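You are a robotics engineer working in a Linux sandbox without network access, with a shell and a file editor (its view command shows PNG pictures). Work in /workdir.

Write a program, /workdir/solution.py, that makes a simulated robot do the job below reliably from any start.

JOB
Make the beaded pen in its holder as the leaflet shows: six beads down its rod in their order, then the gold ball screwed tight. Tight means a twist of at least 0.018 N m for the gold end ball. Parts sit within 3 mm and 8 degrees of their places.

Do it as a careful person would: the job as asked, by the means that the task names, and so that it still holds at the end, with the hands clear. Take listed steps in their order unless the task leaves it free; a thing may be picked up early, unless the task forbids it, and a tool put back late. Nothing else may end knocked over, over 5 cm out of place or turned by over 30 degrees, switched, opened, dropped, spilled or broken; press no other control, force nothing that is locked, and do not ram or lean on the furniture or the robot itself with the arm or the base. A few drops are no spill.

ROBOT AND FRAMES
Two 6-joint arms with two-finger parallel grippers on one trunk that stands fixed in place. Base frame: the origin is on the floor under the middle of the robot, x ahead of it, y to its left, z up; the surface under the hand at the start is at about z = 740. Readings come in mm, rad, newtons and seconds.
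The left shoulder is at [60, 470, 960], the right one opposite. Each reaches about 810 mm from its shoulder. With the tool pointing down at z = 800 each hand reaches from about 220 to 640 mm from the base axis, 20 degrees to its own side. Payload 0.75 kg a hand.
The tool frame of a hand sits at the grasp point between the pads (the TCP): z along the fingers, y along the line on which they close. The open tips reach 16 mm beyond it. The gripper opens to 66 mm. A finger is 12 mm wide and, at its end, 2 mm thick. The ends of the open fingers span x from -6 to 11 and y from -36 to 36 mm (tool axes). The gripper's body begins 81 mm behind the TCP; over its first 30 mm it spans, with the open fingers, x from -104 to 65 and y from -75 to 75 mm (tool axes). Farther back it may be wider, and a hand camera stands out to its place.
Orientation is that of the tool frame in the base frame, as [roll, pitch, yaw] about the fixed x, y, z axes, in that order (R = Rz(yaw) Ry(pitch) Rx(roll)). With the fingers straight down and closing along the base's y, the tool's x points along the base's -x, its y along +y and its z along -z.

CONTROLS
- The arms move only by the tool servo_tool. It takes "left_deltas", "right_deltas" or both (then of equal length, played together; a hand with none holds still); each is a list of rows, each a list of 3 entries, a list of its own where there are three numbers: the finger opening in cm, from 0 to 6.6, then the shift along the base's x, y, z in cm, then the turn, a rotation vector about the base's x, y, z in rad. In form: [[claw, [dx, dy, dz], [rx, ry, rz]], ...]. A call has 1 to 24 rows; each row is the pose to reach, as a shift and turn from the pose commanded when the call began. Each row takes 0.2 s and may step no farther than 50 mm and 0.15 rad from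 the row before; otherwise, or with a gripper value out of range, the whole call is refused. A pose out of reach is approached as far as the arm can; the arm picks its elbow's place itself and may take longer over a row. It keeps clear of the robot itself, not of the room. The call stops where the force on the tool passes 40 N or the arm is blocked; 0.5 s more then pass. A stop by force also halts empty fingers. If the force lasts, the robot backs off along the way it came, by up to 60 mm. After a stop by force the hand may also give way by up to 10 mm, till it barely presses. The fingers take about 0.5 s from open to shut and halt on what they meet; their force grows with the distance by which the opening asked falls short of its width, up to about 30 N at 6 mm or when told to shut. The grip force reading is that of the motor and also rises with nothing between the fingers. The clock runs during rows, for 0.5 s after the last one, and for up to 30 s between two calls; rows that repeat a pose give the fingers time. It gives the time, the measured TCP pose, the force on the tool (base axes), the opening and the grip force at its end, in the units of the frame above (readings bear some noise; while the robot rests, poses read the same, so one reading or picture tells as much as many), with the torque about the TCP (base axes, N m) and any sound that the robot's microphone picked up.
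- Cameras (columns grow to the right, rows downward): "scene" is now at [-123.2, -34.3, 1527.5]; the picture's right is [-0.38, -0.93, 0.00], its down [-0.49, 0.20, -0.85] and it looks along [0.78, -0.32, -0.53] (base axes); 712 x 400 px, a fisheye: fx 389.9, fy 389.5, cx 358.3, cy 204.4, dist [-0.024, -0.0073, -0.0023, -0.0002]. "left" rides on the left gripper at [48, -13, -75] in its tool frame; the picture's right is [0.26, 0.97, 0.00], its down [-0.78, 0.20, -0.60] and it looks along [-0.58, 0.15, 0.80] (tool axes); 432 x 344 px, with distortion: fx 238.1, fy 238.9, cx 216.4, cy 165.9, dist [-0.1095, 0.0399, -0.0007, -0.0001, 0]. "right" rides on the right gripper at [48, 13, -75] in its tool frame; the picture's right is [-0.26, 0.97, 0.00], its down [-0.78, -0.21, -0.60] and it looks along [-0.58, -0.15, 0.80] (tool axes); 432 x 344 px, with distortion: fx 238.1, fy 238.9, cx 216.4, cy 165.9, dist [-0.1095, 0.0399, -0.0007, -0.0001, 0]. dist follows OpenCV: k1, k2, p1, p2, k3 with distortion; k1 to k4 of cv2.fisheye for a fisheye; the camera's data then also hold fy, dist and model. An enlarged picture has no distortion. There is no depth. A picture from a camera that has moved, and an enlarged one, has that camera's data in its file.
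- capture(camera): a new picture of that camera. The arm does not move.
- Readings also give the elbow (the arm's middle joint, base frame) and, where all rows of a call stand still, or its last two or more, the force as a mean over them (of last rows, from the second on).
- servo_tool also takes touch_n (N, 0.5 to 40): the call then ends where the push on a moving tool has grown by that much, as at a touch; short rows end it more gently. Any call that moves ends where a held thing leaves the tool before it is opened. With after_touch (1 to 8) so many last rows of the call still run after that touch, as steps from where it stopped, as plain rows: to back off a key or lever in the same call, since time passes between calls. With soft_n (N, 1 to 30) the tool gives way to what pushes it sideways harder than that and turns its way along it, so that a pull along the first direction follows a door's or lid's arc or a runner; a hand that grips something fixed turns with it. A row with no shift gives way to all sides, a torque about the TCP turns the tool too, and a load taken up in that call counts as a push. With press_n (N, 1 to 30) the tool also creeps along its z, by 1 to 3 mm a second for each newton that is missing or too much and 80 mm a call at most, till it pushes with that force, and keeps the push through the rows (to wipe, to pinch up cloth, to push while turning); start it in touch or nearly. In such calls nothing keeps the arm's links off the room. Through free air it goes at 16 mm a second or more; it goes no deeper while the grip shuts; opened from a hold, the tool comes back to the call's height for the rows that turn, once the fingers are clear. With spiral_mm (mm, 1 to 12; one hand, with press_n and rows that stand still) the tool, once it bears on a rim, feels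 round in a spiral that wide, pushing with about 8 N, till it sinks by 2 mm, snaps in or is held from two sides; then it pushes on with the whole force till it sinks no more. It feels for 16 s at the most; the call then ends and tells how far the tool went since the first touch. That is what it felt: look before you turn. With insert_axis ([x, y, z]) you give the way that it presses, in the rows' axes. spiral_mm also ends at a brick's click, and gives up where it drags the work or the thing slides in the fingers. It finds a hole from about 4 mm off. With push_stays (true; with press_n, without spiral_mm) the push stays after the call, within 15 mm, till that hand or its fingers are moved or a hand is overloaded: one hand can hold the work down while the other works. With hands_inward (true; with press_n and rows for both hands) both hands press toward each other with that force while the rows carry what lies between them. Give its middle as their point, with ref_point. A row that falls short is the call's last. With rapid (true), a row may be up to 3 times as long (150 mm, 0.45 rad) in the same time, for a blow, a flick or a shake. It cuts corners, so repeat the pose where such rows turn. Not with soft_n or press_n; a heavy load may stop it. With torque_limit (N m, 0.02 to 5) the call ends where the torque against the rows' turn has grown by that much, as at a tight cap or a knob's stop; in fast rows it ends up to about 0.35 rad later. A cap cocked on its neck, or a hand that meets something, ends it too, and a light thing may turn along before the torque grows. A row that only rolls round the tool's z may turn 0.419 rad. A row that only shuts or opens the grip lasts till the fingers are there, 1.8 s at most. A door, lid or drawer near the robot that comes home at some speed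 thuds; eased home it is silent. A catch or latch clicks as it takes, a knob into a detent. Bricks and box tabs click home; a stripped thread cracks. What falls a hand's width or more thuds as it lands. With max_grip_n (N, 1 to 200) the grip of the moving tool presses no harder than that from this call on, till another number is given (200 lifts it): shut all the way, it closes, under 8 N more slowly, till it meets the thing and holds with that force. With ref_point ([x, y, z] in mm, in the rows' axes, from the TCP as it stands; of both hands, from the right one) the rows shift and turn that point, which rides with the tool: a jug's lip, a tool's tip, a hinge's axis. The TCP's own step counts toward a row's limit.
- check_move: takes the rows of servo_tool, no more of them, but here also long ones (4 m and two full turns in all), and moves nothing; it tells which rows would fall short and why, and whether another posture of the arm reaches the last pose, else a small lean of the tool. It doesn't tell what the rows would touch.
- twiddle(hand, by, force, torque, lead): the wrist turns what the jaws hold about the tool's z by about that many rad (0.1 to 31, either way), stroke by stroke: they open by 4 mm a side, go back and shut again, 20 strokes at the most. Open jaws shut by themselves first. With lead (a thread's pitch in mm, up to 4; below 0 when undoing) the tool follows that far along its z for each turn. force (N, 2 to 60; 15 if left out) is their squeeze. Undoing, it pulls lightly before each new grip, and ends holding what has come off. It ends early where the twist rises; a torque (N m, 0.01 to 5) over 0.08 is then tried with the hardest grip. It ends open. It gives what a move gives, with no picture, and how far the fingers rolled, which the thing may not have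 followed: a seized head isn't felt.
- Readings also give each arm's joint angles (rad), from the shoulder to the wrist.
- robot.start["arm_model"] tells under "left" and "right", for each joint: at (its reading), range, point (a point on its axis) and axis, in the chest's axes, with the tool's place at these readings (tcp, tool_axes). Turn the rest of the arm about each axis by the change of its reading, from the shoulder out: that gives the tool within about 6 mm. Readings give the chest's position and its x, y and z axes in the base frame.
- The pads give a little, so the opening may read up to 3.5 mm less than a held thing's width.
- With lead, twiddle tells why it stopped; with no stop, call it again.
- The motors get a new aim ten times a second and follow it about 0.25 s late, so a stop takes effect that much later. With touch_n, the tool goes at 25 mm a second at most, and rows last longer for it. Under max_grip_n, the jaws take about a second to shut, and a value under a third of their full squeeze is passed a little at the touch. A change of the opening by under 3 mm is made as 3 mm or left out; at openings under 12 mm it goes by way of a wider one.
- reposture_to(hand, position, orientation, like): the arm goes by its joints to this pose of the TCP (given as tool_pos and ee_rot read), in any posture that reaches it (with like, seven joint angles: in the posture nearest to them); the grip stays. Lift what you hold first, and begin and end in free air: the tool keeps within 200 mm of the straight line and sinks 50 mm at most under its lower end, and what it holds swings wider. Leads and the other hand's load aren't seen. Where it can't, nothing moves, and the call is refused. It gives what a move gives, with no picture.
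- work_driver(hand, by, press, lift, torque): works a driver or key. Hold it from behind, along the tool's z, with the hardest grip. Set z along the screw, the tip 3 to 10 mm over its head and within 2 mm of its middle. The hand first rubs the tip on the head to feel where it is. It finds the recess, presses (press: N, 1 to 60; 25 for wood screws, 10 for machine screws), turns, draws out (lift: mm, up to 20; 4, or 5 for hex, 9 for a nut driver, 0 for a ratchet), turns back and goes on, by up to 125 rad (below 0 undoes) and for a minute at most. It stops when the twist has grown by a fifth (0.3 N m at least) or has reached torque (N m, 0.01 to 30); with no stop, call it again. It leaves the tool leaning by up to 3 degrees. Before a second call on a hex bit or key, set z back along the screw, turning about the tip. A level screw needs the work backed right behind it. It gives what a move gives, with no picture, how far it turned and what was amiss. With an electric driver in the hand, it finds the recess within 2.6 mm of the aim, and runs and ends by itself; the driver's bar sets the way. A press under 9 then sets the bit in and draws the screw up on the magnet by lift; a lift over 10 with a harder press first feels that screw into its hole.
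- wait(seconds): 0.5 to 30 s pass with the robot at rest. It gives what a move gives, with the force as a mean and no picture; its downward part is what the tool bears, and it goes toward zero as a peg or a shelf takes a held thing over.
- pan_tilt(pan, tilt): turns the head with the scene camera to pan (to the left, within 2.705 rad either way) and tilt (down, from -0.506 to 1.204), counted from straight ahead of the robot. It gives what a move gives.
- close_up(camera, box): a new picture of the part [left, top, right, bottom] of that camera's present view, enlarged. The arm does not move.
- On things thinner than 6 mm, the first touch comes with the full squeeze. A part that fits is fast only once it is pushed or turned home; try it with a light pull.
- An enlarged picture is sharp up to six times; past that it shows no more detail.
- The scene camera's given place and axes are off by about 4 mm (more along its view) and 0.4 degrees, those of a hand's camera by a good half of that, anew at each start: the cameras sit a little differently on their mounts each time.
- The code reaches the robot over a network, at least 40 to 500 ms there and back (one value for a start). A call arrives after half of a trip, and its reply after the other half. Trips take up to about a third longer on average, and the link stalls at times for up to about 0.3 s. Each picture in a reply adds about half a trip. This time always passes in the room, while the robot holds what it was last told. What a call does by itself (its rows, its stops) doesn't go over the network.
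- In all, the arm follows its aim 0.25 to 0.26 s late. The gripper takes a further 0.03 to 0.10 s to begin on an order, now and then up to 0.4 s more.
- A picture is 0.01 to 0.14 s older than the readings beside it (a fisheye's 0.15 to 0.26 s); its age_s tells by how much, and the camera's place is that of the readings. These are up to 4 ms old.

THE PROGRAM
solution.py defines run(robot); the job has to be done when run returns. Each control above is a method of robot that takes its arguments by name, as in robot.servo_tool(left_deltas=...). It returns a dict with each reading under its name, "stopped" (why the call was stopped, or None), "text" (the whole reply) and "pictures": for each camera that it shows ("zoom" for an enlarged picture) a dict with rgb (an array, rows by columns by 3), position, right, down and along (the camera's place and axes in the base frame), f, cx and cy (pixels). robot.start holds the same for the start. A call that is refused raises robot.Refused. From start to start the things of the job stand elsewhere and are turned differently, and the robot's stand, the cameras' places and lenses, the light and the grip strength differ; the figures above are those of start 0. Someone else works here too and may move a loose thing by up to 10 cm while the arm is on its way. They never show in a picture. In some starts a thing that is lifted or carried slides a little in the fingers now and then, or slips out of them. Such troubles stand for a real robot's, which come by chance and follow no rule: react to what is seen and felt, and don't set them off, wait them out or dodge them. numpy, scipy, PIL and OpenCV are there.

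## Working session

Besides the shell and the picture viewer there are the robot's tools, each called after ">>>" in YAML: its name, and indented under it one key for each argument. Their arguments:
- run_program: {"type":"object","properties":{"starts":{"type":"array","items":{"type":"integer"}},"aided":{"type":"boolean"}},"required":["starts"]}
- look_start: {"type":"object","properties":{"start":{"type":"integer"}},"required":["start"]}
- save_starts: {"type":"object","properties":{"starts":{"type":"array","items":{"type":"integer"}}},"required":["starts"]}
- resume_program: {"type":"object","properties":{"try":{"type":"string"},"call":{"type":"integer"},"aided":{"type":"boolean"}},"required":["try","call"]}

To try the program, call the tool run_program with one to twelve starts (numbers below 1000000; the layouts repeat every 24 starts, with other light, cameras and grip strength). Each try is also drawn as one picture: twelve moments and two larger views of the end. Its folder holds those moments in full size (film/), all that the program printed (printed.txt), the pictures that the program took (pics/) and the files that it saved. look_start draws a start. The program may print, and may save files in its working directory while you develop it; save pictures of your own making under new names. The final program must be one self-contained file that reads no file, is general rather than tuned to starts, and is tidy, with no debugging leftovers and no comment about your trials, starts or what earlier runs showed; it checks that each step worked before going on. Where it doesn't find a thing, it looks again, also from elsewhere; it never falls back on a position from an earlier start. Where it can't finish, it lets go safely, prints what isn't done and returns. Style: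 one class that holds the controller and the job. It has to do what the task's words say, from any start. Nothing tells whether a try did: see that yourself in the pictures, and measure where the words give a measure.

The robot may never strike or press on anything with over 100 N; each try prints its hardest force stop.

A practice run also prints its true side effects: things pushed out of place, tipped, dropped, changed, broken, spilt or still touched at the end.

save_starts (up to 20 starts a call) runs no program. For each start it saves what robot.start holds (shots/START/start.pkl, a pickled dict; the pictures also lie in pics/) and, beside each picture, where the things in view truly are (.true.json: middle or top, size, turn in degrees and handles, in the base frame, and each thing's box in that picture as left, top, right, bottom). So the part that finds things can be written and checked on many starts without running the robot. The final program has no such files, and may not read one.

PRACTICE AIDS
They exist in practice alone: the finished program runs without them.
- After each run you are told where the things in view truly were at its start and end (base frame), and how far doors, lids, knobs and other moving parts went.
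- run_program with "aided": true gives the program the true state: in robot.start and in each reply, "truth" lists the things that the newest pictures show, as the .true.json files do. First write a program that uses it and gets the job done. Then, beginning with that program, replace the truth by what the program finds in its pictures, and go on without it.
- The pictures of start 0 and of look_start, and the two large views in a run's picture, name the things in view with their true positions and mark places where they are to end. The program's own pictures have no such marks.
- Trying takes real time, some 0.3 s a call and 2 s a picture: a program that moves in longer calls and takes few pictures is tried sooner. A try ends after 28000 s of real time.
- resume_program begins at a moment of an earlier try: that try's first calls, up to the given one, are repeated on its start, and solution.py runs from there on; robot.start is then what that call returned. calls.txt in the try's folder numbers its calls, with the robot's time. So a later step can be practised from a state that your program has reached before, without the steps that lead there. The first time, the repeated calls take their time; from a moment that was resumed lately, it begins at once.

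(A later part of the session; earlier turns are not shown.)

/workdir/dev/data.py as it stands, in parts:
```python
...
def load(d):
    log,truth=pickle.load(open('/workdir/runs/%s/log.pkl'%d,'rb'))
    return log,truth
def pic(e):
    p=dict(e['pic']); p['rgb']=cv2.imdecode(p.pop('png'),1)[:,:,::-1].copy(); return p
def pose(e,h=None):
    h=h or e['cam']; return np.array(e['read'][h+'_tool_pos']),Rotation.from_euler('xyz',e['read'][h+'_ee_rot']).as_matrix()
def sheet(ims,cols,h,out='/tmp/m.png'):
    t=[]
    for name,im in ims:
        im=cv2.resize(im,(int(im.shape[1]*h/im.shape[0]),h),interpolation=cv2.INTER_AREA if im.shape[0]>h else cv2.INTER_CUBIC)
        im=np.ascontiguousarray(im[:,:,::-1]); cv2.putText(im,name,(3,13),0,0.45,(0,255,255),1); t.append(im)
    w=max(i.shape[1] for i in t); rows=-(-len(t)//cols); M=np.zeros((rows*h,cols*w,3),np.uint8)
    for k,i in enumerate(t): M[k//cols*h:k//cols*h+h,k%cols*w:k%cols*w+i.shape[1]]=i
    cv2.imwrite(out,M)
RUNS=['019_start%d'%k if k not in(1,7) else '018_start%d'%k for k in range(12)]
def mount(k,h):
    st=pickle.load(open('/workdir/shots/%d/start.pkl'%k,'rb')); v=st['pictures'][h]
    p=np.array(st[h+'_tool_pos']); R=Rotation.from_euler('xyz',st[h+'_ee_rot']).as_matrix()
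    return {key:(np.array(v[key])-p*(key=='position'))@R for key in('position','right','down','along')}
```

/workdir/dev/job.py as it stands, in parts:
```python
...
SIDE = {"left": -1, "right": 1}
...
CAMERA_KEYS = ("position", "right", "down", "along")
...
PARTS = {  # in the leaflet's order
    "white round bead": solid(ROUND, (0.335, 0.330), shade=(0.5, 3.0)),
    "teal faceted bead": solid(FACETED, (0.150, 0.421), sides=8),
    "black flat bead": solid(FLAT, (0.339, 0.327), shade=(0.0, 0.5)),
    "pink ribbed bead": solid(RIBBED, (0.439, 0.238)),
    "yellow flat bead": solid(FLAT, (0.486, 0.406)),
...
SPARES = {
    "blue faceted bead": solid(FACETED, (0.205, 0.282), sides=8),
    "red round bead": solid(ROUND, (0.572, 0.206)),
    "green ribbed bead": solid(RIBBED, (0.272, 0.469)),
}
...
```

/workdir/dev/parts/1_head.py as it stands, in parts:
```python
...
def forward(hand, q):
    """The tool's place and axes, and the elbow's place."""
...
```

```bash
cd /workdir; cat dev/core0.py; cat solution.py
```

```text
from types import SimpleNamespace as Record
import cv2
import numpy as np
from scipy.spatial.transform import Rotation

UP = np.array([0.0, 0.0, 1.0])
TABLE = 740.0
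SHOULDER = {"left": np.array([60.0, 470.0, 960.0]), "right": np.array([60.0, -470.0, 960.0])}
SIDE = {"left": -1, "right": 1}
UPPER_ARM, FOREARM, HAND, ELBOW_KINK = 305.85, 300.0, 199.7, 0.196
JOINT_LOW = np.array([-2.9, -1.2, 0.15, -2.6, 0.25, -2.95])
JOINT_HIGH = np.array([2.9, 1.19, 2.6, 2.6, 2.1, 2.95])
PARKED = np.array([0.15, -0.05, 1.45, 0.0, 1.3, 0.0])

def unit(v):
    return np.asarray(v, float) / np.linalg.norm(v)

def turn(axis, angle):
    c, s = np.cos(angle), np.sin(angle)
    return np.array({"x": [[1, 0, 0], [0, c, -s], [0, s, c]], "y": [[c, 0, s], [0, 1, 0], [-s, 0, c]],
                     "z": [[c, -s, 0], [s, c, 0], [0, 0, 1]]}[axis], float)

def rotvec(R):
    return Rotation.from_matrix(R).as_rotvec()

def leaning(heading, tilt):
    return turn("z", heading) @ turn("y", -tilt) @ np.diag([-1.0, 1.0, -1.0])

def forward(hand, q):
    s = SIDE[hand]
    waist = turn("z", s * q[0])
    fore = waist @ turn("y", q[1] + q[2] - np.pi / 2)
    elbow = SHOULDER[hand] + waist @ turn("y", q[1] + ELBOW_KINK) @ UP * UPPER_ARM
    R = fore @ turn("x", s * q[3]) @ turn("y", q[4]) @ turn("x", s * q[5]) @ turn("y", np.pi / 2)
    return elbow + FOREARM * fore[:, 0] + HAND * R[:, 2], R, elbow

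def inverse(hand, p, R):
    w = p - HAND * R[:, 2] - SHOULDER[hand]
    span, heading = np.linalg.norm(w), np.arctan2(w[1], w[0])
    if not 150 < span < UPPER_ARM + FOREARM:
        return None
    bend = np.pi - np.arccos((UPPER_ARM**2 + FOREARM**2 - span**2) / (2 * UPPER_ARM * FOREARM))
    lift = np.arccos(w[2] / span) - np.arccos((UPPER_ARM**2 + span**2 - FOREARM**2) / (2 * UPPER_ARM * span))
    M = (turn("z", heading) @ turn("y", lift + bend - np.pi / 2)).T @ R
    swing, flex = np.arctan2(M[1, 2], -M[2, 2]), np.arccos(np.clip(M[0, 2], -1, 1))
    N = (turn("x", swing) @ turn("y", flex)).T @ M
    s = SIDE[hand]
    return np.array([s * heading, lift - ELBOW_KINK, bend + ELBOW_KINK, s * swing, flex, s * np.arctan2(N[1, 0], -N[2, 0])])

def comfortable(q):
    return q is not None and np.all(q > JOINT_LOW) and np.all(q < JOINT_HIGH) and q[2] > ELBOW_KINK + 0.33

def hand_spheres(hand, opening):
    fingers = []
    for back in (1, 5, 10, 17, 26, 38, 52, 66):
        r = min(1 + 0.23 * back, 13)
        spread = max(6 + 0.31 * back - r, 0)
        fingers += [(3 + i * spread, side * (opening / 2 + r), 16 - back, r) for i in (-1, 0, 1) for side in (-1, 1)]
    body = [(3 + x, y, -93, 17) for x in (-7, 7) for y in range(-60, 61, 20)]
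    body += [(48, 13 * SIDE[hand], -75, 15), (30, 10 * SIDE[hand], -85, 9), (-45, 0, -125, 18)]
    body += [(x, y, z, 20) for x, z in ((-72, -120), (-96, -108)) for y in (-7, 7)]
    body += [(0, 0, z, 34) for z in (-122, -148, -174, -200)]
    return np.array(fingers), np.array(body, float)

def gap(spheres, obstacles):
    """obstacle rows: x, y, half length, half width, yaw, corner radius, top"""
    if not len(obstacles):
        return np.inf
    o = np.asarray(obstacles, float)
    d = spheres[:, None, :2] - o[:, :2]
    c, s = np.cos(o[:, 4]), np.sin(o[:, 4])
    a, b = np.abs(d[..., 0] * c + d[..., 1] * s) - o[:, 2], np.abs(d[..., 1] * c - d[..., 0] * s) - o[:, 3]
    beside = np.hypot(np.maximum(a, 0), np.maximum(b, 0)) + np.minimum(np.maximum(a, b), 0) - o[:, 5]
    above = spheres[:, 2:3] - o[:, 6]
    apart = np.hypot(np.maximum(beside, 0), np.maximum(above, 0)) + np.minimum(np.maximum(beside, above), 0)
    return float((apart - spheres[:, 3:4]).min())

def project(pic, points):
    d = np.asarray(points, float) - pic["position"]
    x = np.stack([d @ pic["right"], d @ pic["down"]], -1) / (d @ pic["along"])[..., None]
    r = np.linalg.norm(x, axis=-1, keepdims=True) + 1e-12
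    if pic.get("model") == "fisheye":
        t = np.arctan(r)
        x = x * t / r * (1 + sum(k * t ** (2 * i + 2) for i, k in enumerate(pic["dist"])))
    elif pic.get("model") == "radial":
        x = x * (1 + pic["dist"][0] * r**2 + pic["dist"][1] * r**4)
    return x * [pic["f"], pic.get("fy", pic["f"])] + [pic["cx"], pic["cy"]]

class Core:
    def __init__(self, robot):
        self.robot = robot
        self.reading = robot.start
        self.aim = {h: self.joints(h) for h in SIDE}
        self.opening = {h: 66.0 for h in SIDE}
        self.views = dict(robot.start["pictures"])
        self.mount = {}
        for h in SIDE:
            p, R = self.pose(h)
            v = self.views[h]
            self.mount[h] = {k: (v[k] - p * (k == "position")) @ R for k in ("position", "right", "down", "along")}
        self.obstacles = []

    def pose(self, hand):
        return np.array(self.reading[hand + "_tool_pos"]), Rotation.from_euler("xyz", self.reading[hand + "_ee_rot"]).as_matrix()

    def joints(self, hand):
        return np.array(self.reading[hand + "_joint angles"])[[0, 1, 3, 4, 5, 6]]

    def play(self, scripts, **options):
        n = max(len(s) for s in scripts.values())
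        for first in range(0, n, 24):
            rows = {}
            for hand, script in scripts.items():
                p0, R0, _ = forward(hand, self.aim[hand])
                rows[hand + "_deltas"] = []
                for i in range(first, min(first + 24, n)):
                    self.aim[hand], self.opening[hand] = script[min(i, len(script) - 1)]
                    p, R, _ = forward(hand, self.aim[hand])
                    rows[hand + "_deltas"].append([self.opening[hand] / 10, ((p - p0) / 10).tolist(), rotvec(R @ R0.T).tolist()])
            self.reading = self.robot.servo_tool(**rows, **options)
            if self.reading["stopped"] or any("out of reach" in key for key in self.reading):
                print("stopped", self.reading["stopped"], [k for k in self.reading if "reach" in k])
                self.aim.update({h: self.joints(h) for h in scripts})
                return False
        return True

    def script(self, hand, stops, pace=44.0, opening=None):
        stops = [self.aim[hand], *stops]
        qs = np.concatenate([np.linspace(a, b, 20) for a, b in zip(stops, stops[1:])])
        poses = [forward(hand, q) for q in qs]
        cost = [max(np.linalg.norm(b[0] - a[0]) / pace, np.linalg.norm(rotvec(b[1] @ a[1].T)) / 0.135) + 1e-9
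                for a, b in zip(poses, poses[1:])]
        done = np.concatenate([[0], np.cumsum(cost)])
        marks = np.linspace(0, done[-1], int(done[-1]) + 2)[1:]
        opening = self.opening[hand] if opening is None else opening
        return [(np.array([np.interp(m, done, qs[:, j]) for j in range(6)]), opening) for m in marks]

    def placed(self, hand, q, opening):
        p, R, elbow = forward(hand, q)
        fingers, body = (np.c_[p + s[:, :3] @ R.T, s[:, 3]] for s in hand_spheres(hand, opening))
        wrist = p - HAND * R[:, 2]
        arm = [(*(wrist + (elbow - wrist) * t), 42) for t in (0.13, 0.27, 0.42, 0.6)]
        return fingers, np.vstack([body, arm])

    def route(self, hand, goal, opening):
        start, best = self.aim[hand], None
        def raised(q, by):
            return q + by * np.array([0, -1, 0, 0, 0.6, 0])
        def needed(q, z):
            return max(z - forward(hand, q)[0][2], 0) / 480
        options = [[goal]]
        for z in (850, 985):
            a, b = raised(start, needed(start, z)), raised(goal, needed(goal, z))
            options += [[a, goal], [b, goal], [a, b, goal]]
        def room(q):
            return gap(np.vstack(self.placed(hand, q, opening)), self.obstacles + [(0, 0, 9e3, 9e3, 0, 0, TABLE)])
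        ends = room(start), room(goal)
        for stops in options:
            qs = np.concatenate([np.linspace(a, b, int(np.abs(b - a).max() / 0.05) + 2) for a, b in zip([start] + stops, stops)])
            ps = np.array([forward(hand, q)[0] for q in qs])
            wanted = np.minimum(30, np.minimum(ends[0] - 1 + 0.1 * np.linalg.norm(ps - ps[0], axis=1), ends[1] - 1 + 0.1 * np.linalg.norm(ps - ps[-1], axis=1)))
            spare = min(room(q) - w for q, w in zip(qs, wanted))
            if spare >= 0:
                return stops
            if best is None or spare > best[0]:
                best = spare, stops
        print("tight route", best[0])
        return best[1]

    def travel(self, hand, goal, opening=None, pace=44.0):
        opening = self.opening[hand] if opening is None else opening
        return self.play({hand: self.script(hand, self.route(hand, goal, opening), pace, opening)})

    def look(self, camera, centre, radius):
        view = self.views[camera]
        if camera != "scene":
            p, R = self.pose(camera)
            view = dict(view, **{k: R @ v + p * (k == "position") for k, v in self.mount[camera].items()})
        u = project(view, centre)
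        half = radius * view["f"] / np.linalg.norm(centre - view["position"])
        h, w = view["rgb"].shape[:2]
        half = min(half, h / 2)
        u = np.clip(u, half, [w - half, h - half])
        reply = self.robot.close_up(camera=camera, box=[float(x) for x in (*(u - half), *(u + half))])
        self.last = reply
        return reply["pictures"]["zoom"]
import sys; sys.path.insert(0,'/workdir/dev')
from job import *
import time
np.set_printoptions(precision=2,suppress=True,linewidth=170)
def run(robot):
    h='left'; J=lambda r:np.array(r[h+'_joint angles'])[[0,1,3,4,5,6]]
    pose=lambda r:(np.array(r[h+'_tool_pos']),Rotation.from_euler('xyz',r[h+'_ee_rot']).as_matrix())
    R=leaning(-0.8,0.5); p=np.array([450,60,1000.]); q=inverse(h,p,R)
    r=robot.reposture_to(hand=h,position=p.tolist(),orientation=Rotation.from_matrix(R).as_euler('xyz').tolist(),like=np.insert(q,2,0).tolist())
    print(r['t'],(J(r)-q)*1e3,pose(r)[0]-p,r['text'][:200])
    def show(name,r):
        s=f"{name} t {r.get('t')}"
        if h+'_tool_pos' in r: s+=f" {(J(r)-q)*1e3} {pose(r)[0]-p}"
        for pic in (r.get('pictures') or {}).values():
            s+=f" cam {pic['position']-p}"+(f" mount {(pic['position']-pose(r)[0])@pose(r)[1]}" if h+'_tool_pos' in r else '')
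        print(s)
    def go(q1,n=2):
        nonlocal q
        p0,R0,_=forward(h,q); rows=[]
        for t in np.linspace(0,1,n+1)[1:]:
            p1,R1,_=forward(h,q+(q1-q)*t); rows.append([3.0,((p1-p0)/10).tolist(),rotvec(R1@R0.T).tolist()])
        q=q1; return robot.servo_tool(left_deltas=rows)
    show('zoom',robot.close_up(camera=h,box=[100,50,300,250])); show('cap',robot.capture(camera=h))
    for d in(0.08,-0.08):
        r=go(q+d*np.array([1,.6,-.6,1,1,1]),4); p=forward(h,q)[0]; show('move',r)
        show('zoom',robot.close_up(camera=h,box=[100,50,300,250])); show('cap',robot.capture(camera=h)); show('wait',robot.wait(seconds=2)); show('cap',robot.capture(camera=h))
    for d in(-0.8,1.6,-0.8): show('roll',go(q+d*ROLL,int(abs(d)/.4+.5)))
    show('wait',robot.wait(seconds=1))
```

```bash
cd /workdir; cat dev/data.py dev/show.py dev/last.sh dev/mont.py; cat dev/t_survey.py; ls runs dev
```

```text
import pickle,cv2,numpy as np,sys
sys.path.insert(0,'/workdir/dev')
from scipy.spatial.transform import Rotation
def load(d):
    log,truth=pickle.load(open('/workdir/runs/%s/log.pkl'%d,'rb'))
    return log,truth
def pic(e):
    p=dict(e['pic']); p['rgb']=cv2.imdecode(p.pop('png'),1)[:,:,::-1].copy(); return p
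def pose(e,h=None):
    h=h or e['cam']; return np.array(e['read'][h+'_tool_pos']),Rotation.from_euler('xyz',e['read'][h+'_ee_rot']).as_matrix()
def sheet(ims,cols,h,out='/tmp/m.png'):
    t=[]
    for name,im in ims:
        im=cv2.resize(im,(int(im.shape[1]*h/im.shape[0]),h),interpolation=cv2.INTER_AREA if im.shape[0]>h else cv2.INTER_CUBIC)
        im=np.ascontiguousarray(im[:,:,::-1]); cv2.putText(im,name,(3,13),0,0.45,(0,255,255),1); t.append(im)
    w=max(i.shape[1] for i in t); rows=-(-len(t)//cols); M=np.zeros((rows*h,cols*w,3),np.uint8)
    for k,i in enumerate(t): M[k//cols*h:k//cols*h+h,k%cols*w:k%cols*w+i.shape[1]]=i
    cv2.imwrite(out,M)
RUNS=['019_start%d'%k if k not in(1,7) else '018_start%d'%k for k in range(12)]
def mount(k,h):
    st=pickle.load(open('/workdir/shots/%d/start.pkl'%k,'rb')); v=st['pictures'][h]
    p=np.array(st[h+'_tool_pos']); R=Rotation.from_euler('xyz',st[h+'_ee_rot']).as_matrix()
    return {key:(np.array(v[key])-p*(key=='position'))@R for key in('position','right','down','along')}
import sys; sys.path.insert(0,'/workdir/dev')
from data import *
import job
from job import *
def pt(u): return tuple(np.round(np.asarray(u)*2+.5).astype(int))
def big(p): return cv2.resize((255*np.clip(p['rgb']/np.percentile(p['rgb'],99.5),0,1)**.85).astype(np.uint8),None,fx=2,fy=2,interpolation=cv2.INTER_CUBIC)
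def draw_rod(im,p,s,dist=120):
    c=s.origin+s.sight*dist; d=np.cross(s.normal,s.sight); u=project(p,c)
    cv2.circle(im,pt(u),int(2*ROD_RADIUS*p['f']/dist)+3,(255,0,0),1)
    for t in np.arange(4,s.length+1,4): cv2.circle(im,pt(project(p,c+d*t)),1,(255,0,0),-1)
    return im
def draw_fit(im,p,part,f,col=(0,255,0)):
    P,_=outline(p,f.centre+part.vertices@f.R.T,40)
    for u in project(p,P): cv2.circle(im,pt(u),1,col,-1)
    a=f.R[:,2]*np.sign(f.R[:,2]@(p['position']-f.centre))
    for u in project(p,mouth(part,f.centre,a))[::2]: cv2.circle(im,pt(u),1,col,-1)
    return im
def crop(im,p,c,r):
    s=int(2*r*p['f']/((c-p['position'])@p['along'])); return cv2.getRectSubPix(im,(2*s,2*s),tuple(float(x) for x in project(p,c)*2))
def calibrated(k,e,op,cal=pickle.load(open('/workdir/dev/cal.pkl','rb'))):
    m0,m=cal[k,e['cam']]; p=pic(e); C0=np.array([m0[x] for x in CAMERA_KEYS[1:]])
    R=np.array([p[x] for x in CAMERA_KEYS[1:]]).T@C0; P=p['position']-R@m0['position']
    p.update({key:R@m[key]+P*(key=='position') for key in m})
    return develop(p,[finger_corners(s,op,60)@R.T+P for s in(-1,1)])
#!/bin/bash
ls -d /workdir/runs/* | sort | tail -1
import sys,cv2,numpy as np
def mont(files,out,cols=3,h=460,label=True):
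    ims=[]
    for f in files:
        im=cv2.imread(f) if isinstance(f,str) else f
        s=min(h/im.shape[0],h*1.3/im.shape[1]); im=cv2.resize(im,None,fx=s,fy=s,interpolation=cv2.INTER_AREA if s<1 else cv2.INTER_CUBIC)
        if label and isinstance(f,str): cv2.putText(im,f.split('/')[-1][:-4],(3,16),0,0.5,(0,255,255),1)
        ims.append(im)
    W=max(i.shape[1] for i in ims);H=max(i.shape[0] for i in ims)
    rows=(len(ims)+cols-1)//cols; M=np.zeros((rows*H,cols*W,3),np.uint8)
    for k,im in enumerate(ims): M[k//cols*H:k//cols*H+im.shape[0],k%cols*W:k%cols*W+im.shape[1]]=im
    cv2.imwrite(out,M)
if __name__=='__main__':
    mont(sys.argv[4:],sys.argv[1],int(sys.argv[2]),int(sys.argv[3]))
import sys,time; sys.path.insert(0,'/workdir/dev')
from show import *
np.set_printoptions(precision=1,suppress=True,linewidth=170)
for k in range(12):
    log,truth=load(RUNS[k]); pen=np.array(truth['pink pen blank']['centre']); t0=time.time()
    pics=[develop(pic(e)) for e in log if e['name'][:4]=='tile']
    H=rectangles(pics,TABLE+5,HOLDER,PLATE_SIZE,2)
    s=f"{k} pen "+' '.join(f"{h.merit:.2f}{(h.middle-pen)[:2]}{np.degrees(h.yaw):.0f}" for h in H)
    t1=time.time(); C=sum([scatter(p,np.array([480,y,745.]),290) for p,y in zip(pics,(260,-180))],[]); t2=time.time()
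    kept=[]
    for c in sorted(C,key=lambda c:-c.merit):
        c.at=at_height(c.origin,c.sight,750)
        if all(np.linalg.norm(c.at-o.at)>12 for o in kept): kept.append(c)
    for n in {**PARTS,**SPARES}:
        cs=[c for c in kept if c.name==n]; t=np.array(truth[n]['centre'])
        s+=f" {n[:2]}"+'/'.join(f'{c.merit*100:.0f}' for c in cs[:2])+('' if cs and np.linalg.norm(at_height(cs[0].origin,cs[0].sight,t[2])-t)<18 else '!!')
    print(s)
print(t1-t0,t2-t1)
dev:
__pycache__
build.sh
cal.pkl
core0.py
data.py
fing.pkl
fing.py
job.py
last.sh
lib.py
mont.py
parts
plot.py
show.py
t_fing.py
t_fit.py
t_fit2.py
t_prof.py
t_rod.py
t_survey.py
vis0.py

runs:
002_start1
003_start0
004_start0
005_start0
006_start0
007_start0
008_start0
009_start0
009_start9
010_start0
011_start0
011_start1
011_start10
011_start11
011_start2
011_start3
011_start4
011_start5
011_start6
011_start7
011_start8
011_start9
012_start9
013_start0
014_start0
015_start0
016_start0
017_start3
018_start0
018_start1
018_start10
018_start11
018_start2
018_start3
018_start4
018_start5
018_start6
018_start7
018_start8
018_start9
019_start0
019_start10
019_start11
019_start2
019_start3
019_start4
019_start5
019_start6
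019_start8
019_start9
020_start2
```

View /workdir/start0/pics/000_scene.png

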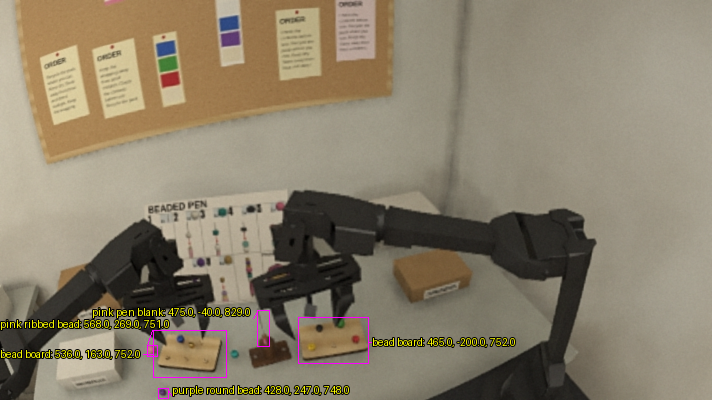

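```bash
cd /workdir; cat > /tmp/a.py <<'E'
import sys; sys.path.insert(0,'/workdir/dev')
from show import *
log,truth=load(RUNS[0])
print([e['name'] for e in log])
for k,v in truth.items(): print(k,v)
sheet([(e['name'],pic(e)['rgb']) for e in log if e['name'][:4]=='tile'],2,700)
for k in range(12):
    log,truth=load(RUNS[k])
    print(k,'pen',np.round(truth['pink pen blank']['centre'][:2]),' '.join(f"{n[:2]}({t['centre'][0]:.0f},{t['centre'][1]:.0f},{t['centre'][2]:.0f})" for n,t in truth.items() if n in PARTS or n in SPARES))
E
python3 /tmp/a.py
```

```text
['scene', 'tile0', 'tile1', 'pen', 'fing36', 'fing16', 'full_teal', 'far_teal', 'near_teal', 'full_pink', 'far_pink', 'near_pink', 'full_purp', 'far_purp', 'near_purp', 'full_gold', 'far_gold', 'near_gold', 'full_rod', 'rod0', 'rod1', 'rod2', 'rod3', 'rod4', 'rod5', 'fing36', 'fing16', 'full_whit', 'far_whit', 'near_whit', 'full_blac', 'far_blac', 'near_blac', 'full_yell', 'far_yell', 'near_yell', 'full_rod', 'rod0', 'rod1', 'rod2', 'rod3', 'rod4', 'rod5']
white round bead {'name': 'white round bead', 'centre': [358.0, 69.0, 748.0], 'size': [19.0, 19.0, 17.0], 'yaw': -112.0, 'tilt': 0, 'foot_top_z': [740.0, 757.0]}
teal faceted bead {'name': 'teal faceted bead', 'centre': [498.0, 46.0, 747.0], 'size': [21.0, 21.0, 15.0], 'yaw': 81.0, 'tilt': 0, 'foot_top_z': [740.0, 755.0]}
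black flat bead {'name': 'black flat bead', 'centre': [497.0, -178.0, 763.0], 'size': [19.0, 19.0, 10.0], 'yaw': -100.0, 'tilt': 0, 'foot_top_z': [758.0, 768.0]}
pink ribbed bead {'name': 'pink ribbed bead', 'centre': [568.0, 269.0, 751.0], 'size': [24.0, 24.0, 21.0], 'yaw': -20.0, 'tilt': 90, 'foot_top_z': [735.0, 767.0]}
yellow flat bead {'name': 'yellow flat bead', 'centre': [447.0, -142.0, 763.0], 'size': [19.0, 19.0, 10.0], 'yaw': -100.0, 'tilt': 0, 'foot_top_z': [758.0, 768.0]}
purple round bead {'name': 'purple round bead', 'centre': [428.0, 247.0, 748.0], 'size': [19.0, 19.0, 17.0], 'yaw': 2.0, 'tilt': 0, 'foot_top_z': [740.0, 757.0]}
gold end ball {'name': 'gold end ball', 'centre': [548.0, 152.0, 760.0], 'size': [16.0, 16.0, 16.0], 'yaw': -100.0, 'tilt': 0, 'foot_top_z': [752.0, 768.0]}
pink pen blank {'name': 'pink pen blank', 'centre': [475.0, -40.0, 829.0], 'size': [12.0, 14.0, 168.0], 'yaw': -90.0, 'tilt': 0, 'foot_top_z': [745.0, 913.0]}
bead board0.0 {'name': 'bead board', 'centre': [536.0, 163.0, 752.0], 'size': [160.0, 104.0, 24.0], 'yaw': -110.0, 'tilt': 0, 'foot_top_z': [740.0, 764.0]}
blue faceted bead {'name': 'blue faceted bead', 'centre': [572.0, 179.0, 765.0], 'size': [21.0, 21.0, 15.0], 'yaw': -110.0, 'tilt': 0, 'foot_top_z': [758.0, 773.0]}
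red round bead {'name': 'red round bead', 'centre': [429.0, -249.0, 766.0], 'size': [19.0, 19.0, 17.0], 'yaw': -100.0, 'tilt': 0, 'foot_top_z': [758.0, 775.0]}
bead board-1.0 {'name': 'bead board', 'centre': [465.0, -200.0, 752.0], 'size': [160.0, 104.0, 24.0], 'yaw': -100.0, 'tilt': 0, 'foot_top_z': [740.0, 764.0]}
green ribbed bead {'name': 'green ribbed bead', 'centre': [488.0, -232.0, 769.0], 'size': [24.0, 24.0, 21.0], 'yaw': -100.0, 'tilt': 0, 'foot_top_z': [758.0, 779.0]}
white supply box {'name': 'white supply box', 'centre': [550.0, 460.0, 767.0], 'size': [190.0, 130.0, 55.0], 'yaw': -87.0, 'tilt': 0, 'foot_top_z': [740.0, 795.0]}
brown supply box {'name': 'brown supply box', 'centre': [560.0, -540.0, 767.0], 'size': [190.0, 130.0, 55.0], 'yaw': -94.0, 'tilt': 0, 'foot_top_z': [740.0, 795.0]}
leaflet {'name': 'leaflet', 'centre': [777.0, 20.0, 873.0], 'size': [420.0, 193.0, 265.0], 'yaw': -102.0, 'tilt': 0, 'foot_top_z': [740.0, 1005.0]}
0 pen [475. -40.] wh(358,69,748) te(498,46,747) bl(497,-178,763) pi(568,269,751) ye(447,-142,763) pu(428,247,748) go(548,152,760) bl(572,179,765) re(429,-249,766) gr(488,-232,769)
1 pen [525. 160.] wh(328,-77,749) bl(453,11,763) pi(618,179,751) ye(393,27,763) pu(417,261,748) go(456,342,748) bl(553,372,765) te(583,106,747) re(413,-79,766) gr(463,-42,769)
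2 pen [525.  10.] wh(567,83,748) te(415,234,747) bl(533,-154,763) pi(651,104,751) ye(470,-155,763) go(412,198,748) re(519,-252,766) gr(557,-203,769) bl(553,222,765) pu(478,60,748)
3 pen [525.  60.] wh(423,52,749) te(513,383,747) bl(549,-145,763) pi(617,127,751) ye(500,-107,763) pu(400,-33,748) go(601,272,748) re(477,-213,766) gr(538,-198,769) bl(553,272,765)
4 pen [475. -40.] wh(300,-246,748) bl(561,-220,763) pi(538,-104,751) ye(499,-218,763) pu(538,18,748) go(429,252,748) bl(577,138,765) re(543,-316,766) gr(583,-269,769) te(496,245,747)
5 pen [475.  60.] te(376,23,747) bl(427,-120,763) pi(352,130,751) ye(365,-124,763) pu(399,157,748) go(554,229,748) bl(481,251,765) gr(454,-167,769) re(418,-218,766) wh(577,55,748)
6 pen [475. -40.] wh(578,-120,748) te(533,12,747) bl(507,-175,763) pi(369,-3,751) ye(449,-151,763) pu(392,-119,748) go(370,134,748) re(455,-259,766) gr(509,-229,769) bl(503,172,765)
7 pen [ 475. -140.] wh(559,-213,748) te(567,53,747) bl(426,-262,763) ye(364,-262,763) pu(380,165,748) go(455,162,748) re(412,-359,766) gr(450,-310,769) pi(599,-107,751) bl(494,78,766)
8 pen [475.  60.] wh(385,72,748) te(435,216,747) pi(528,132,751) ye(463,-94,763) pu(408,-13,748) go(396,129,748) re(504,-195,766) gr(546,-149,769) bl(513,287,765) bl(525,-99,763)
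9 pen [525.  60.] wh(401,-14,748) te(515,142,747) bl(546,-73,763) pi(592,148,751) ye(484,-77,763) pu(438,140,748) go(492,350,748) bl(553,272,765) re(537,-171,766) gr(573,-120,769)
10 pen [475.  10.] wh(480,-80,748) te(565,61,747) bl(452,-170,763) pi(450,320,751) ye(399,-139,763) pu(475,77,748) re(390,-247,766) gr(448,-224,769) bl(503,222,765) go(487,330,748)
11 pen [475.  10.] te(428,-32,747) bl(411,-182,763) pi(576,169,751) ye(383,-127,763) pu(379,32,748) go(420,64,748) bl(503,222,765) re(318,-213,766) gr(379,-226,769) wh(485,-57,748)
```

View /tmp/m.png

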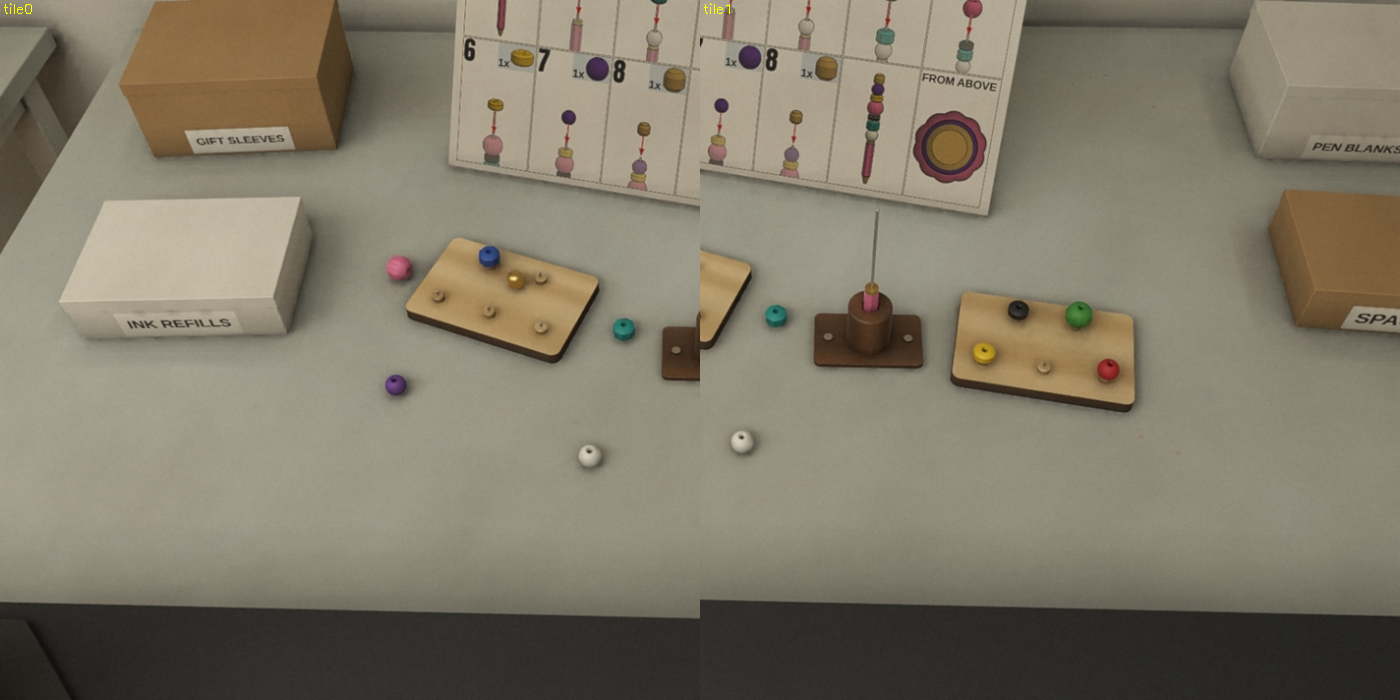

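```bash
cd /workdir; cat > /tmp/a.py <<'E'
import sys; sys.path.insert(0,'/workdir/dev')
from show import *
np.set_printoptions(precision=3,suppress=True,linewidth=170)
for h in SIDE:
    ms=[mount(k,h) for k in range(12)]
    for key in CAMERA_KEYS:
        a=np.array([m[key] for m in ms]); print(h,key,a.mean(0),a.std(0))
for k in range(12):
    log,truth=load(RUNS[k]); pen=np.array(truth['pink pen blank']['centre'])
    print(k,pen[:2],[(n[:5],(np.array(t['centre'])-pen)[:2].tolist(),t['yaw']) for n,t in truth.items() if n[:4] in('leaf','whit','brow','bead') and n not in PARTS])
E
python3 /tmp/a.py; cat runs/020_start2/printed.txt; ls runs/016_start0 runs/020_start2; tail -30 runs/016_start0/calls.txt | cut -c1-220
```

```text
left position [ 47.492 -12.655 -74.242] [0.308 0.417 0.218]
left right [ 0.256  0.967 -0.   ] [0.001 0.    0.001]
left down [-0.776  0.205 -0.597] [0.001 0.001 0.001]
left along [-0.577  0.153  0.802] [0.001 0.001 0.001]
right position [ 48.045  12.396 -75.096] [0.558 0.582 0.13 ]
right right [-0.257  0.967  0.   ] [0.001 0.    0.001]
right down [-0.775 -0.206 -0.597] [0.    0.001 0.001]
right along [-0.577 -0.153  0.802] [0.001 0.001 0.   ]
0 [475. -40.] [('bead ', [61.0, 203.0], -110.0), ('bead ', [-10.0, -160.0], -100.0), ('white', [75.0, 500.0], -87.0), ('brown', [85.0, -500.0], -94.0), ('leafl', [302.0, 60.0], -102.0)]
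1 [525. 160.] [('brown', [85.0, -500.0], -94.0), ('bead ', [0.0, 185.0], -90.0), ('bead ', [-95.0, -181.0], -79.0), ('leafl', [345.0, -67.0], -79.0), ('white', [75.0, 500.0], -87.0)]
2 [525.  10.] [('bead ', [-5.0, -201.0], -64.0), ('bead ', [0.0, 185.0], -90.0), ('white', [75.0, 500.0], -87.0), ('brown', [85.0, -500.0], -94.0), ('leafl', [326.0, 122.0], -109.0)]
3 [525.  60.] [('bead ', [-9.0, -226.0], -102.0), ('brown', [85.0, -500.0], -94.0), ('bead ', [0.0, 185.0], -90.0), ('white', [75.0, 500.0], -87.0), ('leafl', [267.0, -59.0], -101.0)]
4 [475. -40.] [('bead ', [64.0, 169.0], -121.0), ('bead ', [71.0, -216.0], -66.0), ('white', [75.0, 500.0], -87.0), ('brown', [85.0, -500.0], -94.0), ('leafl', [329.0, -118.0], -81.0)]
5 [475.  60.] [('bead ', [-19.0, 161.0], -83.0), ('bead ', [-59.0, -217.0], -61.0), ('brown', [85.0, -500.0], -94.0), ('white', [75.0, 500.0], -87.0), ('leafl', [333.0, -3.0], -82.0)]
6 [475. -40.] [('bead ', [5.0, -163.0], -87.0), ('bead ', [0.0, 185.0], -90.0), ('white', [75.0, 500.0], -87.0), ('brown', [85.0, -500.0], -94.0), ('leafl', [276.0, -11.0], -104.0)]
7 [ 475. -140.] [('white', [75.0, 500.0], -87.0), ('bead ', [-62.0, -158.0], -64.0), ('brown', [85.0, -500.0], -94.0), ('bead ', [-8.0, 190.0], -87.0), ('leafl', [296.0, -80.0], -87.0)]
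8 [475.  60.] [('bead ', [35.0, -194.0], -68.0), ('bead ', [17.0, 194.0], -77.0), ('brown', [85.0, -500.0], -94.0), ('white', [75.0, 500.0], -87.0), ('leafl', [314.0, 98.0], -108.0)]
9 [525.  60.] [('bead ', [0.0, 185.0], -90.0), ('bead ', [10.0, -171.0], -60.0), ('brown', [85.0, -500.0], -94.0), ('white', [75.0, 500.0], -87.0), ('leafl', [287.0, 82.0], -88.0)]
10 [475.  10.] [('bead ', [-53.0, -205.0], -95.0), ('bead ', [0.0, 185.0], -90.0), ('brown', [85.0, -500.0], -94.0), ('white', [75.0, 500.0], -87.0), ('leafl', [351.0, 26.0], -92.0)]
11 [475.  10.] [('bead ', [0.0, 185.0], -90.0), ('bead ', [-102.0, -197.0], -127.0), ('brown', [85.0, -500.0], -94.0), ('white', [75.0, 500.0], -87.0), ('leafl', [316.0, 17.0], -72.0)]
1.5 [ 4.49  4.94 21.49  2.39  2.94  7.7 ] [ -5.3   1.9 -11.7] t: 1.5
left_tool_pos: [444.7, 61.9, 988.3]
left_ee_rot: [-3.136, 0.471, 2.348]
left_ft_force: [-3.9, 3.5, -0.2]
left_moment: [-0.01, 0.08, 0.05]
left_opening: 66.0
left_grip_force: 0.1
left_joint angl
zoom t None cam [-67.3  48.1  32.9]
cap t None cam [-67.2  48.   32.8]
move t 3.4 [-0.51  7.94 17.49 -4.61 -0.06 -6.3 ] [ -1.24   3.86 -11.19]
zoom t None cam [-56.74  51.06  40.41]
cap t None cam [-56.74  51.06  40.51]
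wait t 6.4 [-0.51  7.94 15.49 -4.61  1.94 -6.3 ] [ -1.14   3.46 -11.09]
cap t None cam [-56.64  50.76  40.61]
move t 8.0 [ 4.49 36.94  4.49 -1.61  4.94 10.7 ] [ -2.   -1.  -22.4]
zoom t None cam [-63.8  44.8  23.5]
cap t None cam [-63.8  44.8  23.5]
wait t 11.1 [ 4.49 34.94  4.49 -2.61  4.94  8.7 ] [ -1.9  -0.6 -22. ]
cap t None cam [-63.8  45.1  23.8]
roll t 12.3 [ 4.49 32.94  4.49  2.39  4.94  7.7 ] [ -2.4  -0.9 -21.7]
roll t 13.8 [  2.49  31.94   9.49   4.39   1.94 -19.3 ] [ -2.7  -0.7 -21.4]
roll t 14.8 [ 2.49 31.94  9.49  2.39  2.94 12.7 ] [ -2.8  -0.1 -21.3]
wait t 16.4 [ 2.49 31.94  9.49  2.39  6.94  8.7 ] [ -3.    0.2 -21.1]
runs/016_start0:
calls.txt
film
film.png
g0.png
g14.png
g20.png
g30.png
g4.png
g8.png
pics
printed.txt
solution.py

runs/020_start2:
calls.txt
film
film.png
pics
printed.txt
solution.py
274 402.4 s servo_tool
275 405.4 s servo_tool
276 406.6 s servo_tool
277 407.9 s servo_tool
278 409.3 s servo_tool
279 412.3 s servo_tool
280 413.5 s servo_tool
281 414.7 s servo_tool
282 416.2 s servo_tool
283 419.2 s servo_tool
284 420.2 s servo_tool
285 421.4 s servo_tool
286 422.9 s servo_tool
287 425.9 s servo_tool
288 426.9 s servo_tool
289 428.1 s servo_tool
290 428.2 s close_up
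291 431.3 s servo_tool
292 432.4 s servo_tool
293 433.6 s servo_tool
294 436.6 s servo_tool
295 437.6 s servo_tool
296 438.9 s servo_tool
297 441.9 s servo_tool
298 442.9 s servo_tool
299 444.1 s servo_tool
300 447.1 s servo_tool
301 448.2 s servo_tool
302 449.4 s servo_tool
303 449.5 s close_up
```

```bash
cd /workdir; cat > /tmp/a.py <<'E'
import sys; sys.path.insert(0,'/workdir/dev')
from show import *
np.set_printoptions(precision=3,suppress=True,linewidth=170)
for h in SIDE:
  A=[]
  for k in range(12):
    log,truth=load(RUNS[k]); a=[]
    for e in log:
        if e['cam']==h:
            p,R=pose(e); a.append(np.concatenate([(np.array(e['pic'][key])-p*(key=='position'))@R for key in CAMERA_KEYS]))
    A+=a
    if k<4: print(k,np.median(a,0)[:3],np.std(a,0)[:3])
  print(h,np.median(A,0),np.percentile(np.abs(A-np.median(A,0)),[50,90],axis=0)[:,:3])
e=log[5]; print({k:v for k,v in e['pic'].items() if k!='png'})
p,R=pose(e); q=np.array(e['read'][e['cam']+'_joint angles'])[[0,1,3,4,5,6]]; print(forward(e['cam'],q)[0]-p)
E
python3 /tmp/a.py; cat runs/016_start0/solution.py; tail -12 runs/016_start0/printed.txt | cut -c1-200
```

```text
0 [ 47.81  -12.182 -74.219] [0.424 0.383 0.402]
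1 [ 48.284 -12.895 -74.353] [0.606 0.304 0.33 ]
2 [ 47.865 -12.069 -74.241] [0.543 0.294 0.36 ]
3 [ 47.779 -12.25  -73.903] [0.604 0.282 0.504]
left [ 47.845 -12.431 -74.085   0.256   0.967  -0.     -0.775   0.205  -0.597  -0.577   0.153   0.802] [[0.301 0.288 0.323]
 [0.981 0.696 0.702]]
0 [ 48.29   12.049 -75.172] [0.384 0.291 0.301]
1 [ 47.219  12.433 -74.412] [0.538 0.502 0.376]
2 [ 48.052  12.052 -75.493] [0.563 0.263 0.397]
3 [ 48.349  12.402 -75.433] [0.355 0.5   0.37 ]
right [ 47.957  12.526 -75.222  -0.256   0.967  -0.     -0.775  -0.206  -0.597  -0.577  -0.153   0.802] [[0.365 0.713 0.267]
 [0.902 1.157 0.674]]
{'position': array([ 408.8,  405.3, 1178.5]), 'right': array([-0.084,  0.989, -0.123]), 'down': array([0.491, 0.149, 0.859]), 'along': array([ 0.867,  0.012, -0.498]), 'f': 479.2, 'cx': 207.2, 'cy': 229.0, 'age_s': 0.029}
[-0.292 -0.344  0.058]
import sys; sys.path.insert(0,'/workdir/dev')
from lib import *
def run(robot):
    r=robot.wait(seconds=0.5); robot.start.update({k:v for k,v in r.items() if k!='pictures'})
    d=Dev(robot); name='gold end ball'; h='right'
    z=d.pose(h)[1][:,2]
    d.step(h,[0,0,0],0.45*z,n=3,opening=26)
    for g in [0,4,8,14,20,30,0]:
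      out=[]
      for i in range(4):
        if g: d.step(h,[0,0,0],opening=0,hold=2,max_grip_n=g)
        d.step(h,[0,0,0],0.6*z,n=4,hold=8); d.note(d.r)
        out.append((round(float(np.array(d.r[h+'_moment'])@z),3),d.r[h+'_joint angles'][-1],d.r[h+'_grip_force'],d.truth[name]['yaw'],d.truth['pink pen blank']['yaw'],d.truth[name]['centre'][2]))
        d.step(h,[0,0,0],opening=26,hold=1)
        d.step(h,[0,0,0],-0.6*z,n=3)
      print(g,out,d.truth[name]['yaw'],d.truth['pink pen blank']['yaw'])
      p,Rm=d.pose(h); d.zoom_at(h,p+Rm@[0,0,5],55,'g%d'%g)
    print(d.r['text']); print(d.truth[name],d.truth['pink pen blank'])
right_ee_rot: [-3.103, 0.184, -2.033]
right_ft_force: [5.2, 5.2, 0.9]
right_moment: [-0.03, -0.03, -0.06]
right_opening: 26.0
right_grip_force: 0.0
right_joint angles: [0.798, 0.824, 0.0, 0.757, 0.019, 1.374, -0.309]
right_elbow: [241.9, -283.1, 1120.1]
right joints allow a turn about the tool's z of: [3.316, -2.618]
chest position: [0.0, -0.1, 959.9]
chest axes: [[1.0, 0.0, 0.0], [0.0, 1.0, 0.0], [0.0, 0.0, 1.0]]
head pan, tilt: [-0.389, 0.562]
{'name': 'gold end ball', 'centre': [476.0, -39.0, 915.0], 'size': [16.0, 16.0, 16.0], 'yaw': -118.0, 'tilt': 1, 'foot_top_z': [907.0, 923.0]} {'name': 'pink pen blank', 'centre': [475.0, -40.0, 829.0
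```

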